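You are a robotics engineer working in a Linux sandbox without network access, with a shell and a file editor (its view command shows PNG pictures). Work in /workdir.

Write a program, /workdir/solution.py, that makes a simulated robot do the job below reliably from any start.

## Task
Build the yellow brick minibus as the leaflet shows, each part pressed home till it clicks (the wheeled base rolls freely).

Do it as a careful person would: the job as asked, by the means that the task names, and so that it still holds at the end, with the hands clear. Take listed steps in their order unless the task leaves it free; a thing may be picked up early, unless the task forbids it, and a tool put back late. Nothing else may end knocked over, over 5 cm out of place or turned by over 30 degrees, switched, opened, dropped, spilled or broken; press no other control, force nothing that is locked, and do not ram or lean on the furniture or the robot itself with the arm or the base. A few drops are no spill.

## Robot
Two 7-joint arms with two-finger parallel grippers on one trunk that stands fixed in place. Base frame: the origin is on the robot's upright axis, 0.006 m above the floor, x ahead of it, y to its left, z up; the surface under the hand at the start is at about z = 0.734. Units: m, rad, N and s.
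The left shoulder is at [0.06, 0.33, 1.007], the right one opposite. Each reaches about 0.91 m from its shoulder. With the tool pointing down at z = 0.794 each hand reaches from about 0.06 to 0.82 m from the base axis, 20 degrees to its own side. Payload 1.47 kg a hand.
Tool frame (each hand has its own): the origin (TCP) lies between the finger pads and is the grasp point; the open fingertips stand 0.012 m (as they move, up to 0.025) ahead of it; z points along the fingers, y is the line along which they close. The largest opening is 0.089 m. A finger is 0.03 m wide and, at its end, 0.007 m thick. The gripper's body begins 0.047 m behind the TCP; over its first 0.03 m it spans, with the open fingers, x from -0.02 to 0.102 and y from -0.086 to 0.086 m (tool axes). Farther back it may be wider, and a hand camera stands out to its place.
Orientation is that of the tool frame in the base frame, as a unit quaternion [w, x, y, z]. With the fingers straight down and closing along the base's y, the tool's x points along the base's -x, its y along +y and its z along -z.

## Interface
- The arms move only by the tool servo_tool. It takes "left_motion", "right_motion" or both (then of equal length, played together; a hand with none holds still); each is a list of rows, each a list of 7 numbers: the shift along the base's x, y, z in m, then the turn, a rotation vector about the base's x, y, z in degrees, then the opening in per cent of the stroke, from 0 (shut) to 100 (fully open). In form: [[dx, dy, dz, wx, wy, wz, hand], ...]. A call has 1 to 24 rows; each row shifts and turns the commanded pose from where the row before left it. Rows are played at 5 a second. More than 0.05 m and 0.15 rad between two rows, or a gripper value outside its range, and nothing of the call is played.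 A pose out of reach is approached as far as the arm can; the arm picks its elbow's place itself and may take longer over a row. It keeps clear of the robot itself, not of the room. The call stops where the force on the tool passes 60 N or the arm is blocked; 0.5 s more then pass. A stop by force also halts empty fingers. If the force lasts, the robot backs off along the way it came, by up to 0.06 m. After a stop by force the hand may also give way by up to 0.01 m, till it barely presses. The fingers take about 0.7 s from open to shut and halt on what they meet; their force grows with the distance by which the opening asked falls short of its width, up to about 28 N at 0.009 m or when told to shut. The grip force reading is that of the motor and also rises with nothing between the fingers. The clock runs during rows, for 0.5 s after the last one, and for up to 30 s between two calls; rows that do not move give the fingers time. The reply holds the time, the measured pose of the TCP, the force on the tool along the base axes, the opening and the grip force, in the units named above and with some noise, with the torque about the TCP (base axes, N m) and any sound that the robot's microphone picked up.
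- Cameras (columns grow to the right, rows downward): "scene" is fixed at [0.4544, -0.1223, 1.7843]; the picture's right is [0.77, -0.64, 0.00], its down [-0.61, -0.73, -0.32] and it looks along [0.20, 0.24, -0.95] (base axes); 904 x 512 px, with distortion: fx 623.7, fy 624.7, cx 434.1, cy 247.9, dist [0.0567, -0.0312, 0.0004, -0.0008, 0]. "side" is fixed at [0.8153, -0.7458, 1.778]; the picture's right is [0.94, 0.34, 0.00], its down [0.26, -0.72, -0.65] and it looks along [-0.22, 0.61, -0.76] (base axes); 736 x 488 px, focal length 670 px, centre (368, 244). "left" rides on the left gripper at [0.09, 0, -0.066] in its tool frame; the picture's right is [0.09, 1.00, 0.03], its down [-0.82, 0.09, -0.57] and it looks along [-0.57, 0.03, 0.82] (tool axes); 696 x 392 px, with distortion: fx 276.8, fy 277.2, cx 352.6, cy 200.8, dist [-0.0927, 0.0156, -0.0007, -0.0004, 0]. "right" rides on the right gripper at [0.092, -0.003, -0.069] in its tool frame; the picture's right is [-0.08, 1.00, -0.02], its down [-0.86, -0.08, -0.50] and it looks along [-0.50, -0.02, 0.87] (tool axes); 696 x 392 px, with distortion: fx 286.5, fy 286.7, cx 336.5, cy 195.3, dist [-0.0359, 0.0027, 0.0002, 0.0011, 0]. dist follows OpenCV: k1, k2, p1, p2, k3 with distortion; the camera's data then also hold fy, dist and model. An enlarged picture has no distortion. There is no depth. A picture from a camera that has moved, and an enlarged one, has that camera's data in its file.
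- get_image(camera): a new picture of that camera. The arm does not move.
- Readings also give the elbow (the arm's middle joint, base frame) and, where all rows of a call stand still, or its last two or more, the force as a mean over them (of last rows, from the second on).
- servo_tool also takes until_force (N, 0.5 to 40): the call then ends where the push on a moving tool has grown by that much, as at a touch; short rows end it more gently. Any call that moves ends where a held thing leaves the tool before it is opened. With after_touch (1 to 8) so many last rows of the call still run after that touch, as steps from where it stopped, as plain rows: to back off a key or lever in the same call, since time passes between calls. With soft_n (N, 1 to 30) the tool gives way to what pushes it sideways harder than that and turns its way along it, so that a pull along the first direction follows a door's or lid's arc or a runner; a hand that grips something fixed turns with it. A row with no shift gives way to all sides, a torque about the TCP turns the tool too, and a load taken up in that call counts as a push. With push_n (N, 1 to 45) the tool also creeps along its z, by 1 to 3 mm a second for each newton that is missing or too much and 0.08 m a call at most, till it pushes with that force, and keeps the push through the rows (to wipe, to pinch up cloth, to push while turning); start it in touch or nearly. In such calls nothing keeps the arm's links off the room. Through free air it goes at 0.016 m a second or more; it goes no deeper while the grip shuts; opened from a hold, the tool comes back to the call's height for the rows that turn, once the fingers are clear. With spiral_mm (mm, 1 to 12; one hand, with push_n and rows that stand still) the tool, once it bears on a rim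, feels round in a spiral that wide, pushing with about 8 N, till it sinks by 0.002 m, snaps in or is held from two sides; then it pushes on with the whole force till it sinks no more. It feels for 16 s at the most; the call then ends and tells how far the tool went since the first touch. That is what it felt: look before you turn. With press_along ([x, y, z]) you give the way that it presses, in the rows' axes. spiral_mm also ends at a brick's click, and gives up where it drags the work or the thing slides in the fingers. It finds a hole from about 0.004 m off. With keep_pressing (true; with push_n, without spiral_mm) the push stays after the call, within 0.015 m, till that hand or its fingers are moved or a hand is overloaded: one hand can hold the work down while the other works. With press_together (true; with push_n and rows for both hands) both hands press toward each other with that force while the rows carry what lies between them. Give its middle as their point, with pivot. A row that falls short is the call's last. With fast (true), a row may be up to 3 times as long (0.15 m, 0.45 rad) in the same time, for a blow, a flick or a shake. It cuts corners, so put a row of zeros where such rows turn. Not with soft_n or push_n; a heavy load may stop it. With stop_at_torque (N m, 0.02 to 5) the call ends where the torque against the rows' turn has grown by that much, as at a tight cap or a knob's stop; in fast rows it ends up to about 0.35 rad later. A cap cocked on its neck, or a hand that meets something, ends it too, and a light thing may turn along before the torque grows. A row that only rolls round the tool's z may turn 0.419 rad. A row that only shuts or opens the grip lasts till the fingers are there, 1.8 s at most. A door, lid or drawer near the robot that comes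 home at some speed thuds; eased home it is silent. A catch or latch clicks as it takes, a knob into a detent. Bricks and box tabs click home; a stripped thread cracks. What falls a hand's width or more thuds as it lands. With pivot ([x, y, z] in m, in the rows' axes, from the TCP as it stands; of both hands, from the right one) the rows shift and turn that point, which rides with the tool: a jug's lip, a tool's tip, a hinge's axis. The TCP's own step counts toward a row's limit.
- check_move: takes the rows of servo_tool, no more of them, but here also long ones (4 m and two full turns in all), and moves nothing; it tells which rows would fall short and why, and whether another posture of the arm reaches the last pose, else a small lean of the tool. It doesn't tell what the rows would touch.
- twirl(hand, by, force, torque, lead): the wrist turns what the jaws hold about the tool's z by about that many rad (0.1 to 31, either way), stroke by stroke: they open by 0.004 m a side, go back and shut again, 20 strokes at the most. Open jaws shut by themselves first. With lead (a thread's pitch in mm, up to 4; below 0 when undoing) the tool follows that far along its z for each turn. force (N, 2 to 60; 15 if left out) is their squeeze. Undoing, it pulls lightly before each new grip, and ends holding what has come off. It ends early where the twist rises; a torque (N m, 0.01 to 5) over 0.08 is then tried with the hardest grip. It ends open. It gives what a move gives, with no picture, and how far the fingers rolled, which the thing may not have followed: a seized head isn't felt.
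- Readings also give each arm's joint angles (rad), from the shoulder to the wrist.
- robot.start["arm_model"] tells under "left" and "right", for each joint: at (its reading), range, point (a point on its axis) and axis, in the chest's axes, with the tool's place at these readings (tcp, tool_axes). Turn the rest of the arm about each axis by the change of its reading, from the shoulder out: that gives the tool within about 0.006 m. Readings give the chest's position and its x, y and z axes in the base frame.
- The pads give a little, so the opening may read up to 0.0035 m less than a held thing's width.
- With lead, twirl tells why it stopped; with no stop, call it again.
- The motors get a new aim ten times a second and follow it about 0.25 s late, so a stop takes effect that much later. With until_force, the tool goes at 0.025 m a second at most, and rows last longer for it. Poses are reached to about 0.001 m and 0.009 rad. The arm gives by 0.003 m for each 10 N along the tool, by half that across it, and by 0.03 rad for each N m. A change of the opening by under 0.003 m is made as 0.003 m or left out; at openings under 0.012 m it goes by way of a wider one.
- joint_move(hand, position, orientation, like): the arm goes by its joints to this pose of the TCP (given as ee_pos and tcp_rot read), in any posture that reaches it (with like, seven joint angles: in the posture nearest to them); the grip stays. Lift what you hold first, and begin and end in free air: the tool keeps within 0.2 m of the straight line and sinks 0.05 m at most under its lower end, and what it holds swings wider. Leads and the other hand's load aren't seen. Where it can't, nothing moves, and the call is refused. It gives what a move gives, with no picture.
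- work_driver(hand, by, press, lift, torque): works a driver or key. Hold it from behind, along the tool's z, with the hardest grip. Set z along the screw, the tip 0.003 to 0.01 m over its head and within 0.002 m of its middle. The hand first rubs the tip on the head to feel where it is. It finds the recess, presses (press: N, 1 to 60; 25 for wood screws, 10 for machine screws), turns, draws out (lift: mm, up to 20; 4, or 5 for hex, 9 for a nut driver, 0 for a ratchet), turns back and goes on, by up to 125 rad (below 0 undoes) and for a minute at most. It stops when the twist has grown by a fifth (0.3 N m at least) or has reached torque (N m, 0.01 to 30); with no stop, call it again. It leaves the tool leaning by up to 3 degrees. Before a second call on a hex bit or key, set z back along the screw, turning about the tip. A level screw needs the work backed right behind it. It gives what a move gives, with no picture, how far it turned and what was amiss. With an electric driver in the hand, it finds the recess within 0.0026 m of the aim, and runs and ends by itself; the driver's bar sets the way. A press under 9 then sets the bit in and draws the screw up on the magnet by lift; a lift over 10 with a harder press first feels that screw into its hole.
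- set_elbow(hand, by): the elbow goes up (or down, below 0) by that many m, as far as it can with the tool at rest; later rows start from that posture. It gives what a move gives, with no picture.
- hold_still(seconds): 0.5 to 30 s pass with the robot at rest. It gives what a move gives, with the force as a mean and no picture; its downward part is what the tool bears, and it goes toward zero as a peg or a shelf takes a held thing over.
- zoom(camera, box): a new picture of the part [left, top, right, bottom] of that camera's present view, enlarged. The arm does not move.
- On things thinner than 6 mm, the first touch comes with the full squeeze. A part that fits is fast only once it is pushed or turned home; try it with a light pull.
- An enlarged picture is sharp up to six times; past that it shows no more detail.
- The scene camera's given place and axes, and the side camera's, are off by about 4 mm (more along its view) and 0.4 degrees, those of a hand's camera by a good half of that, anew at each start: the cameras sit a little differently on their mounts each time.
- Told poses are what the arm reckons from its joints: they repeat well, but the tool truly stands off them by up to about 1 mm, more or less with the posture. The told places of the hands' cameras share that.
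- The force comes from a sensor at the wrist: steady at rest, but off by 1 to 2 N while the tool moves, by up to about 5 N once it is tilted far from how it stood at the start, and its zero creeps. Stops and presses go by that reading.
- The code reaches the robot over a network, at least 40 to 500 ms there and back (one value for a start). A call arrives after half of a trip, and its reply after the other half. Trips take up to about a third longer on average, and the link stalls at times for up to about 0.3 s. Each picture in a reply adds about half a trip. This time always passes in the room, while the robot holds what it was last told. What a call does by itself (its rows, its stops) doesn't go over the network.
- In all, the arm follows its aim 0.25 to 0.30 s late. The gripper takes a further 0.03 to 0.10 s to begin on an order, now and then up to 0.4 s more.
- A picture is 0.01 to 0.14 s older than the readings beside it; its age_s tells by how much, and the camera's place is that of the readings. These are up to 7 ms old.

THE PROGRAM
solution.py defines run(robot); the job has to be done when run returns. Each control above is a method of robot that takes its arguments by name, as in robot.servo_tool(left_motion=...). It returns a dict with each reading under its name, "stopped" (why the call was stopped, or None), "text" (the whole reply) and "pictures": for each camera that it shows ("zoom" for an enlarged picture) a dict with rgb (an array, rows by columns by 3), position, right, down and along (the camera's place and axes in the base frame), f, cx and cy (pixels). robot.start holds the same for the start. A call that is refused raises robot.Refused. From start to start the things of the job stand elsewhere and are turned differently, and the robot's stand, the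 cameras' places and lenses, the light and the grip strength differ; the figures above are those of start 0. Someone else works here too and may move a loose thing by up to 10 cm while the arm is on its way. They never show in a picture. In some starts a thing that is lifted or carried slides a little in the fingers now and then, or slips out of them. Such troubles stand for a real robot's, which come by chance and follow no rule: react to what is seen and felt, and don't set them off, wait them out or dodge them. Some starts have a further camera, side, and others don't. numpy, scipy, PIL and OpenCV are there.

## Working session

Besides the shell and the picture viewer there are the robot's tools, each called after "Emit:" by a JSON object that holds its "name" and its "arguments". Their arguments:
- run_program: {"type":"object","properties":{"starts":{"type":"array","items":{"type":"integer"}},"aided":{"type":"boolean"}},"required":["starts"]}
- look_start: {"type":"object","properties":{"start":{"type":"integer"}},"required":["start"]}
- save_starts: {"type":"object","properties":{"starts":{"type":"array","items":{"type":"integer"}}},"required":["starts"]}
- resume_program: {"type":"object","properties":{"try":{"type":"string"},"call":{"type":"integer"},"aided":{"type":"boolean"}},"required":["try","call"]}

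Start 0 reads:
time_s: 0.0
left_ee_pos: [0.4987, 0.2934, 1.0973]
left_tcp_rot: [0.0, 0.0, 1.0, -0.001]
left_force: [0.0, -0.1, 0.0]
left_wrist_torque: [0.02, 0.0, 0.0]
left_grip_width: 0.0887
left_gripper_force: 0.0
left_joint angles: [1.735, -0.686, -1.161, 1.763, -0.623, 1.67, -2.538]
left_elbow: [0.1351, 0.4891, 1.2471]
right_ee_pos: [0.4552, -0.0831, 1.0437]
right_tcp_rot: [0.0, 0.0, 1.0, 0.0]
right_force: [0.0, 0.0, 0.0]
right_wrist_torque: [0.0, 0.01, 0.01]
right_grip_width: 0.0887
right_gripper_force: 0.1
right_joint angles: [0.497, -0.045, 0.059, 1.873, 0.003, 1.314, -2.585]
right_elbow: [0.0931, -0.3091, 1.302]
chest position: [-0.0001, -0.0001, 1.0069]
chest axes: [[1.0, 0.0, 0.0], [0.0, 1.0, 0.0], [0.0, 0.0, 1.0]]
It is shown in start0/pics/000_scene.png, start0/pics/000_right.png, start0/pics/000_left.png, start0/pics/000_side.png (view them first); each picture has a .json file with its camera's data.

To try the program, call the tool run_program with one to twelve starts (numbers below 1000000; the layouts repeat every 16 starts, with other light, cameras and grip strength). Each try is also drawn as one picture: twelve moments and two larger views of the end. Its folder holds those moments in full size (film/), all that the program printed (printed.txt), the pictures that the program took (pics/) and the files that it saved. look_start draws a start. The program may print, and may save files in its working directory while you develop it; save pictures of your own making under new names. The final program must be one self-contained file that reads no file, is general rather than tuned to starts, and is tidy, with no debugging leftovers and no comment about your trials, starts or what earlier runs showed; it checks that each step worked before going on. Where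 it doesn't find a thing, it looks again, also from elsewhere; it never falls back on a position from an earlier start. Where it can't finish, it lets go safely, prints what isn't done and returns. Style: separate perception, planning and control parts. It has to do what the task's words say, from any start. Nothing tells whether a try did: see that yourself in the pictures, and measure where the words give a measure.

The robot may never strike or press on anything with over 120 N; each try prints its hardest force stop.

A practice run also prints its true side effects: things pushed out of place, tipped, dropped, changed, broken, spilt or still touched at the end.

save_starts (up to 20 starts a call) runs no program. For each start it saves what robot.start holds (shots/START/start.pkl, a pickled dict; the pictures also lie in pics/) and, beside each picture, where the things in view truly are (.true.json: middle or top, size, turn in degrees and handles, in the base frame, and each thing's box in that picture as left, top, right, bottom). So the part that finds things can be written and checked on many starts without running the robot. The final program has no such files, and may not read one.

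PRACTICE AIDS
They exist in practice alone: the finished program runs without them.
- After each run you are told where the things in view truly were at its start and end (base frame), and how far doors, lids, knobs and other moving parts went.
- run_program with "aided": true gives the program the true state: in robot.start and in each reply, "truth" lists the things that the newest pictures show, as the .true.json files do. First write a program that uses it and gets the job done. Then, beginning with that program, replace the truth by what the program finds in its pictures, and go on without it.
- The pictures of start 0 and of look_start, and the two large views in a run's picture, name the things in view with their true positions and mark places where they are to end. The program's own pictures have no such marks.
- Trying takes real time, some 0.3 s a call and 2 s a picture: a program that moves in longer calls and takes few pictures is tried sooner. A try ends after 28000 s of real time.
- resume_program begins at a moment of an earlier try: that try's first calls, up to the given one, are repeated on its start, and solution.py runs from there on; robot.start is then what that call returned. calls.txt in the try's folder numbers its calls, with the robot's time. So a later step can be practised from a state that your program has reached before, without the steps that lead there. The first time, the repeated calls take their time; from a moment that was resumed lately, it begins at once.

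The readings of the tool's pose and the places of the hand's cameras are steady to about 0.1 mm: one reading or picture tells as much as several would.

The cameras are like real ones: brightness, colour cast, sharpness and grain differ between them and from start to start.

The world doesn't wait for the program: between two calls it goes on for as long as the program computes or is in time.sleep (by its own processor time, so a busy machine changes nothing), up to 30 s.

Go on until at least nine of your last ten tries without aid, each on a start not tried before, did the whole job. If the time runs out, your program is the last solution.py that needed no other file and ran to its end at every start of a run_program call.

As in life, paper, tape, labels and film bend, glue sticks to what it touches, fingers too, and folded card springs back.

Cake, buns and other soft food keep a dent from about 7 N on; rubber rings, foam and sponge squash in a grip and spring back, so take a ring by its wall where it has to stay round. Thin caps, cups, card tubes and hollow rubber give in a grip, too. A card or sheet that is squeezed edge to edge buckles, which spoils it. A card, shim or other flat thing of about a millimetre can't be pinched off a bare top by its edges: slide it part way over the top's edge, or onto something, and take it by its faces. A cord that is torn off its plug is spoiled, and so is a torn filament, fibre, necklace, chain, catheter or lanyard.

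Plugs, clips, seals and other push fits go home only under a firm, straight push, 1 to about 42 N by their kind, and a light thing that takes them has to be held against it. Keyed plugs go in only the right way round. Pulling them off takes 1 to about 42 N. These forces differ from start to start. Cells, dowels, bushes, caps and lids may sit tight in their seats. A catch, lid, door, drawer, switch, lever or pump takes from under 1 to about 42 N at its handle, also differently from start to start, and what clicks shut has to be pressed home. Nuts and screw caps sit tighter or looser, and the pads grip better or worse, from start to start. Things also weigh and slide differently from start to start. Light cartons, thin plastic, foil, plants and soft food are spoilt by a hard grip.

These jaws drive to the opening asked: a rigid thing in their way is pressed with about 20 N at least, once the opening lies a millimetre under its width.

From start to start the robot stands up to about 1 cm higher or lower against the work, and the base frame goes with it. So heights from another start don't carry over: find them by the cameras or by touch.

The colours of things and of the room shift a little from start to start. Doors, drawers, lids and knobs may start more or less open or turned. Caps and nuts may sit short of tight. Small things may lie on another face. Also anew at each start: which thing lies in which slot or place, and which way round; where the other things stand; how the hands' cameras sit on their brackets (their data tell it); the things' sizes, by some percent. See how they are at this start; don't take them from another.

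```bash
cd /workdir; ls -laR . | head -60; cat start0/pics/*.json; nproc; free -g; python3 -c "import cv2, scipy, numpy, sys; print(cv2.__version__, scipy.__version__, numpy.__version__, sys.version)"; pip list 2>/dev/null
```

```text
.:
total 16
drwxr-xr-x  4 agent agent 4096 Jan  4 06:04 .
drwxr-xr-x 22 root  root  4096 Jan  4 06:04 ..
drwxr-xr-x  2 agent agent 4096 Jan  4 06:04 pics
drwxr-xr-x  3 agent agent 4096 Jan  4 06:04 start0

./pics:
total 8
drwxr-xr-x 2 agent agent 4096 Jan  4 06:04 .
drwxr-xr-x 4 agent agent 4096 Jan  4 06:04 ..

./start0:
total 12
drwxr-xr-x 3 agent agent 4096 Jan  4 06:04 .
drwxr-xr-x 4 agent agent 4096 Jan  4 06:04 ..
drwxr-xr-x 2 agent agent 4096 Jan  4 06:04 pics

./start0/pics:
total 1832
drwxr-xr-x 2 agent agent   4096 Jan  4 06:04 .
drwxr-xr-x 3 agent agent   4096 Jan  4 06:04 ..
-rw-r--r-- 1 agent agent    276 Jan  1  1970 000_left.json
-rw-r--r-- 1 agent agent 424042 Jan  1  1970 000_left.png
-rw-r--r-- 1 agent agent    278 Jan  1  1970 000_right.json
-rw-r--r-- 1 agent agent 339863 Jan  1  1970 000_right.png
-rw-r--r-- 1 agent agent    278 Jan  1  1970 000_scene.json
-rw-r--r-- 1 agent agent 581514 Jan  1  1970 000_scene.png
-rw-r--r-- 1 agent agent    197 Jan  1  1970 000_side.json
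-rw-r--r-- 1 agent agent 501550 Jan  1  1970 000_side.png
{"position": [0.4083, 0.2933, 1.1646], "right": [-0.096, 0.9949, -0.0305], "down": [0.8153, 0.0962, 0.5709], "along": [0.571, 0.0299, -0.8204], "f": 276.8, "cx": 352.6, "cy": 200.8, "fy": 277.2, "dist": [-0.0927, 0.0156, -0.0007, -0.0004, 0], "model": "radial", "age_s": 0.07}{"position": [0.3625, -0.0865, 1.1125], "right": [0.0771, 0.9969, 0.0175], "down": [0.8626, -0.0755, 0.5002], "along": [0.4999, -0.0234, -0.8658], "f": 286.5, "cx": 336.5, "cy": 195.3, "fy": 286.7, "dist": [-0.0359, 0.0027, 0.0002, 0.0011, 0], "model": "radial", "age_s": 0.093}{"position": [0.4544, -0.1223, 1.7843], "right": [0.7682, -0.6402, 0.0], "down": [-0.6075, -0.7289, -0.3158], "along": [0.2022, 0.2426, -0.9488], "f": 623.7, "cx": 434.1, "cy": 247.9, "fy": 624.7, "dist": [0.0567, -0.0312, 0.0004, -0.0008, 0], "model": "radial", "age_s": 0.092}{"position": [0.8153, -0.7458, 1.778], "right": [0.9407, 0.3392, 0.0], "down": [0.2585, -0.7171, -0.6472], "along": [-0.2195, 0.6089, -0.7623], "f": 670.4, "cx": 368.0, "cy": 244.0, "age_s": 0.067}2
               total        used        free      shared  buff/cache   available
Mem:               3           0           3           0           0           3
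Swap:              0           0           0
4.12.0 1.16.1 2.3.5 3.13.15 (main, Aug  5 2026, 12:25:43) [GCC 15.3.0]
```

View /workdir/start0/pics/000_scene.png

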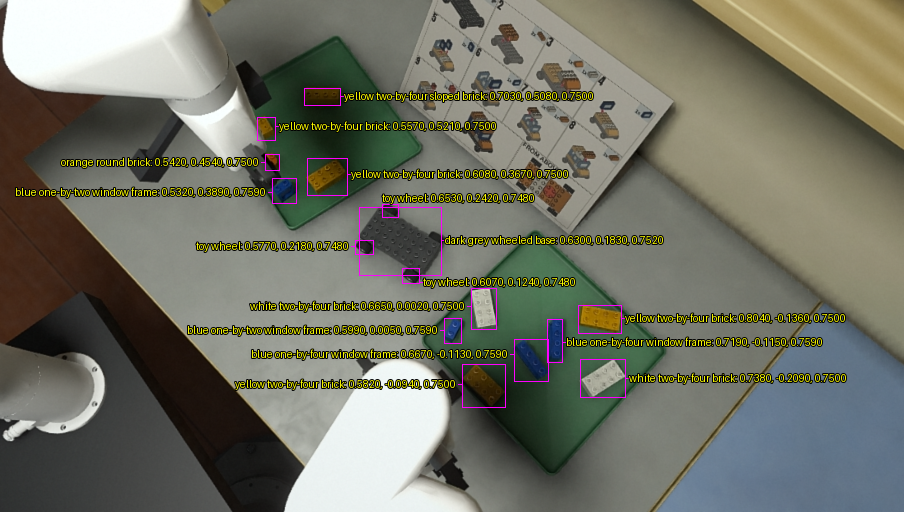

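View /workdir/start0/pics/000_right.png

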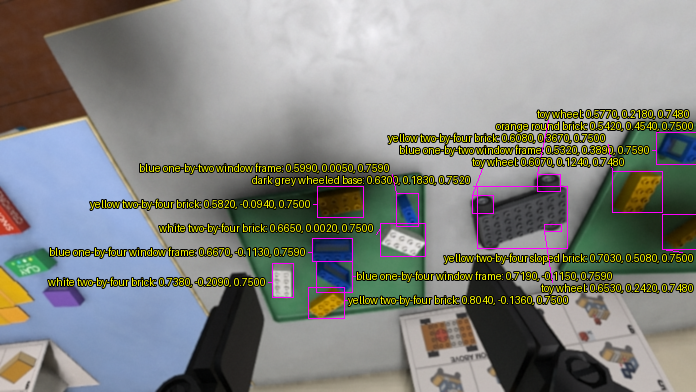

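View /workdir/start0/pics/000_left.png

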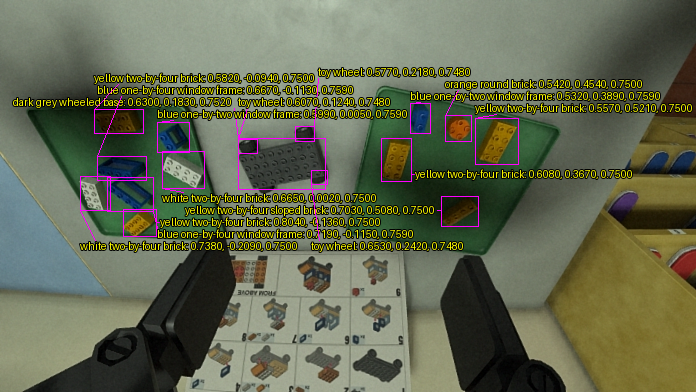

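View /workdir/start0/pics/000_side.png

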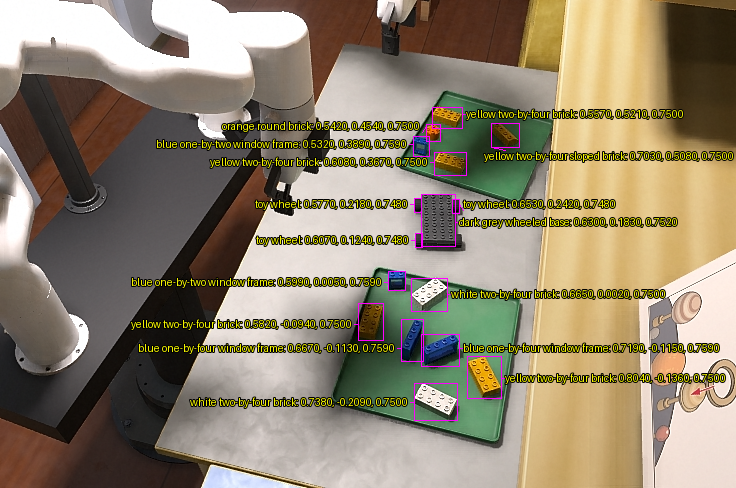

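Emit:
{"name": "save_starts", "arguments": {"starts": [0,1,2,3,4,5,6,7,8,9,10,11,12,13,14,15]}}

```text
shots/0: start.pkl, pics/000_scene.true.json, pics/000_right.true.json, pics/000_left.true.json, pics/000_side.true.json
shots/1: start.pkl, pics/000_scene.true.json, pics/000_right.true.json, pics/000_left.true.json, pics/000_side.true.json
shots/2: start.pkl, pics/000_scene.true.json, pics/000_right.true.json, pics/000_left.true.json, pics/000_side.true.json
shots/3: start.pkl, pics/000_scene.true.json, pics/000_right.true.json, pics/000_left.true.json, pics/000_side.true.json
shots/4: start.pkl, pics/000_scene.true.json, pics/000_right.true.json, pics/000_left.true.json, pics/000_side.true.json
shots/5: start.pkl, pics/000_scene.true.json, pics/000_right.true.json, pics/000_left.true.json, pics/000_side.true.json
shots/6: start.pkl, pics/000_scene.true.json, pics/000_right.true.json, pics/000_left.true.json, pics/000_side.true.json
shots/7: start.pkl, pics/000_scene.true.json, pics/000_right.true.json, pics/000_left.true.json, pics/000_side.true.json
shots/8: start.pkl, pics/000_scene.true.json, pics/000_right.true.json, pics/000_left.true.json, pics/000_side.true.json
shots/9: start.pkl, pics/000_scene.true.json, pics/000_right.true.json, pics/000_left.true.json, pics/000_side.true.json
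shots/10: start.pkl, pics/000_scene.true.json, pics/000_right.true.json, pics/000_left.true.json, pics/000_side.true.json
shots/11: start.pkl, pics/000_scene.true.json, pics/000_right.true.json, pics/000_left.true.json, pics/000_side.true.json
shots/12: start.pkl, pics/000_scene.true.json, pics/000_right.true.json, pics/000_left.true.json, pics/000_side.true.json
shots/13: start.pkl, pics/000_scene.true.json, pics/000_right.true.json, pics/000_left.true.json, pics/000_side.true.json
shots/14: start.pkl, pics/000_scene.true.json, pics/000_right.true.json, pics/000_left.true.json, pics/000_side.true.json
shots/15: start.pkl, pics/000_scene.true.json, pics/000_right.true.json, pics/000_left.true.json, pics/000_side.true.json
```

```bash
cd /workdir; cat > solution.py <<'EOF'
import numpy as np
from PIL import Image
def run(robot):
    print(robot.start.keys())
    print(robot.start['text'])
    print({k:v for k,v in robot.start.items() if k not in ('pictures','text')})
    r=robot.zoom(camera='scene', box=[395,0,685,240])
    print(r['text'])
    print({k:(v if k!='rgb' else v.shape) for k,v in r['pictures']['zoom'].items()})
    for b in ([400,0,540,90],[500,20,640,120],[560,60,680,160],[400,60,540,160],[480,120,620,230]):
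        r=robot.zoom(camera='scene', box=b)
    r=robot.zoom(camera='left', box=[190,245,420,392])
    r=robot.zoom(camera='left', box=[220,110,340,200])
EOF
```

```text
(no output)
```

Emit:
{"name": "run_program", "arguments": {"starts": [0], "aided": true}}

```text
start 0: the program ran to its end; ended at 2 s after 8 calls; force stops 0; side effects: none; picture: runs/002_start0/film.png
truly, at the start (base frame, m): dark grey wheeled base middle [0.63, 0.183, 0.752], turned -72.0 degrees; yellow two-by-four brick middle [0.804, -0.136, 0.75], turned -51.0 degrees; yellow two-by-four brick middle [0.557, 0.521, 0.75], turned -7.0 degrees; white two-by-four brick middle [0.665, 0.002, 0.75], turned 59.0 degrees; yellow two-by-four sloped brick middle [0.703, 0.508, 0.75], turned 50.0 degrees; blue one-by-four window frame middle [0.719, -0.115, 0.759], turned -135.0 degrees; blue one-by-two window frame middle [0.599, 0.005, 0.759], turned -158.0 degrees; blue one-by-two window frame middle [0.532, 0.389, 0.759], turned 0.0 degrees; blue one-by-four window frame middle [0.667, -0.113, 0.759], turned 86.0 degrees; yellow two-by-four brick middle [0.582, -0.094, 0.75], turned 96.0 degrees; white two-by-four brick middle [0.738, -0.209, 0.75], turned 171.0 degrees; yellow two-by-four brick middle [0.608, 0.367, 0.75], turned 176.0 degrees; orange round brick middle [0.542, 0.454, 0.75], turned 59.0 degrees; toy wheel middle [0.577, 0.218, 0.748], turned to 0.0 degrees (shut 0.0, open 360.0); toy wheel middle [0.653, 0.242, 0.748], turned to 0.0 degrees (shut 0.0, open 360.0); toy wheel middle [0.607, 0.124, 0.748], turned to 0.0 degrees (shut 0.0, open 360.0)
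truly, at the end (base frame, m): dark grey wheeled base middle [0.63, 0.183, 0.752], turned -72.0 degrees; yellow two-by-four brick middle [0.804, -0.136, 0.75], turned -51.0 degrees; yellow two-by-four brick middle [0.557, 0.521, 0.75], turned -7.0 degrees; white two-by-four brick middle [0.665, 0.002, 0.75], turned 59.0 degrees; yellow two-by-four sloped brick middle [0.703, 0.508, 0.75], turned 50.0 degrees; blue one-by-four window frame middle [0.719, -0.115, 0.759], turned -135.0 degrees; blue one-by-two window frame middle [0.599, 0.005, 0.759], turned -158.0 degrees; blue one-by-two window frame middle [0.532, 0.389, 0.759], turned 0.0 degrees; blue one-by-four window frame middle [0.667, -0.113, 0.759], turned 86.0 degrees; yellow two-by-four brick middle [0.582, -0.094, 0.75], turned 96.0 degrees; white two-by-four brick middle [0.738, -0.209, 0.75], turned 171.0 degrees; yellow two-by-four brick middle [0.608, 0.367, 0.75], turned 176.0 degrees; orange round brick middle [0.542, 0.454, 0.75], turned 59.0 degrees; toy wheel middle [0.577, 0.218, 0.748], turned to 0.0 degrees (shut 0.0, open 360.0); toy wheel middle [0.653, 0.242, 0.748], turned to 0.0 degrees (shut 0.0, open 360.0); toy wheel middle [0.607, 0.124, 0.748], turned to 0.0 degrees (shut 0.0, open 360.0)
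truly, parts that move: toy wheel turns from 0 (shut) to 360 (open) degrees: 0 at the start, 0 to 0 on the way, 0 at the end; toy wheel turns from 0 (shut) to 360 (open) degrees: 0 at the start, 0 to 0 on the way, 0 at the end; toy wheel turns from 0 (shut) to 360 (open) degrees: 0 at the start, 0 to 0 on the way, 0 at the end
.032, 0.032, 0.023], 'yaw': 59.0, 'tilt': 0, 'foot_top_z': [0.738, 0.761]}, {'name': 'toy wheel', 'centre': [0.577, 0.218, 0.748], 'moves': 'turns', 'axis': [0.95, 0.31, 0.0], 'pivot': [0.577, 0.218, 0.748], 'now': 0.0, 'shut_open': [0.0, 360.0]}, {'name': 'toy wheel', 'centre': [0.653, 0.242, 0.748], 'moves': 'turns', 'axis': [0.95, 0.31, 0.0], 'pivot': [0.653, 0.242, 0.748], 'now': 0.0, 'shut_open': [0.0, 360.0]}, {'name': 'toy wheel', 'centre': [0.607, 0.124, 0.748], 'moves': 'turns', 'axis': [0.95, 0.31, 0.0], 'pivot': [0.607, 0.124, 0.748], 'now': 0.0, 'shut_open': [0.0, 360.0]}], 'arm_model': {'left': {'at': [1.73416, -0.68661, -1.15977, 1.76296, -0.62361, 1.67063, -2.53736], 'range': [[-3.05433, 3.05433], [-2.02458, 2.05949], [-3.05433, 3.05433], [-0.05236, 3.15905], [-3.05433, 3.05433], [-1.65806, 3.10669], [-3.05433, 3.05433]], 'point': [[0.06, 0.33, 0.0], [0.06, 0.33, 0.0], [0.0902, 0.5133, 0.2266], [0.1351, 0.4894, 0.2399], [0.436, 0.3368, 0.337], [0.436, 0.3368, 0.337], [0.4986, 0.2935, 0.2401]], 'axis': [[0.0, 0.0, -1.0], [0.9867, -0.1626, 0.0], [-0.1031, -0.6255, -0.7734], [0.5095, 0.6346, -0.5812], [-0.8189, 0.565, -0.1009], [0.568, 0.823, -0.0003], [-0.0008, 0.0009, 1.0]], 'slides': [False, False, False, False, False, False, False], 'tcp': [0.4988, 0.2934, 0.0903], 'tool_axes': [[-1.0, -0.0003, -0.0008], [-0.0003, 1.0, -0.0009], [0.0008, -0.0009, -1.0]]}, 'right': {'at': [0.4969, -0.04573, 0.06004, 1.87204, 0.00262, 1.31493, -2.58553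], 'range': [[-3.05433, 3.05433], [-2.02458, 2.05949], [-3.05433, 3.05433], [-0.05236, 3.15905], [-3.05433, 3.05433], [-1.65806, 3.10669], [-3.05433, 3.05433]], 'point': [[0.06, -0.33, 0.0], [0.06, -0.33, 0.0], [0.0482, -0.3364, 0.2927], [0.0928, -0.3086, 0.2951], [0.3907, -0.1232, 0.2834], [0.3907, -0.1232, 0.2834], [0.4553, -0.0831, 0.1865]], 'axis': [[0.0, 0.0, 1.0], [-0.4767, 0.8791, 0.0], [-0.0401, -0.0217, 0.999], [-0.5285, 0.8489, -0.0027], [0.8217, 0.5107, -0.2529], [-0.5279, 0.8493, -0.0002], [0.0002, -0.0001, -1.0]], 'slides': [False, False, False, False, False, False, False], 'tcp': [0.4553, -0.0831, 0.0367], 'tool_axes': [[-1.0, -0.0002, -0.0002], [-0.0002, 1.0, -0.0001], [0.0002, -0.0001, -1.0]]}}}
2.16 times; it has an f, cx and cy of its own
{'position': array([ 0.4544, -0.1223,  1.7843]), 'right': array([ 0.7682, -0.6402,  0.    ]), 'down': array([-0.6075, -0.7289, -0.3158]), 'along': array([ 0.2022,  0.2426, -0.9488]), 'f': 1345.7, 'cx': 225.3, 'cy': 529.8, 'age_s': 0.088, 'rgb': (513, 904, 3)}
```

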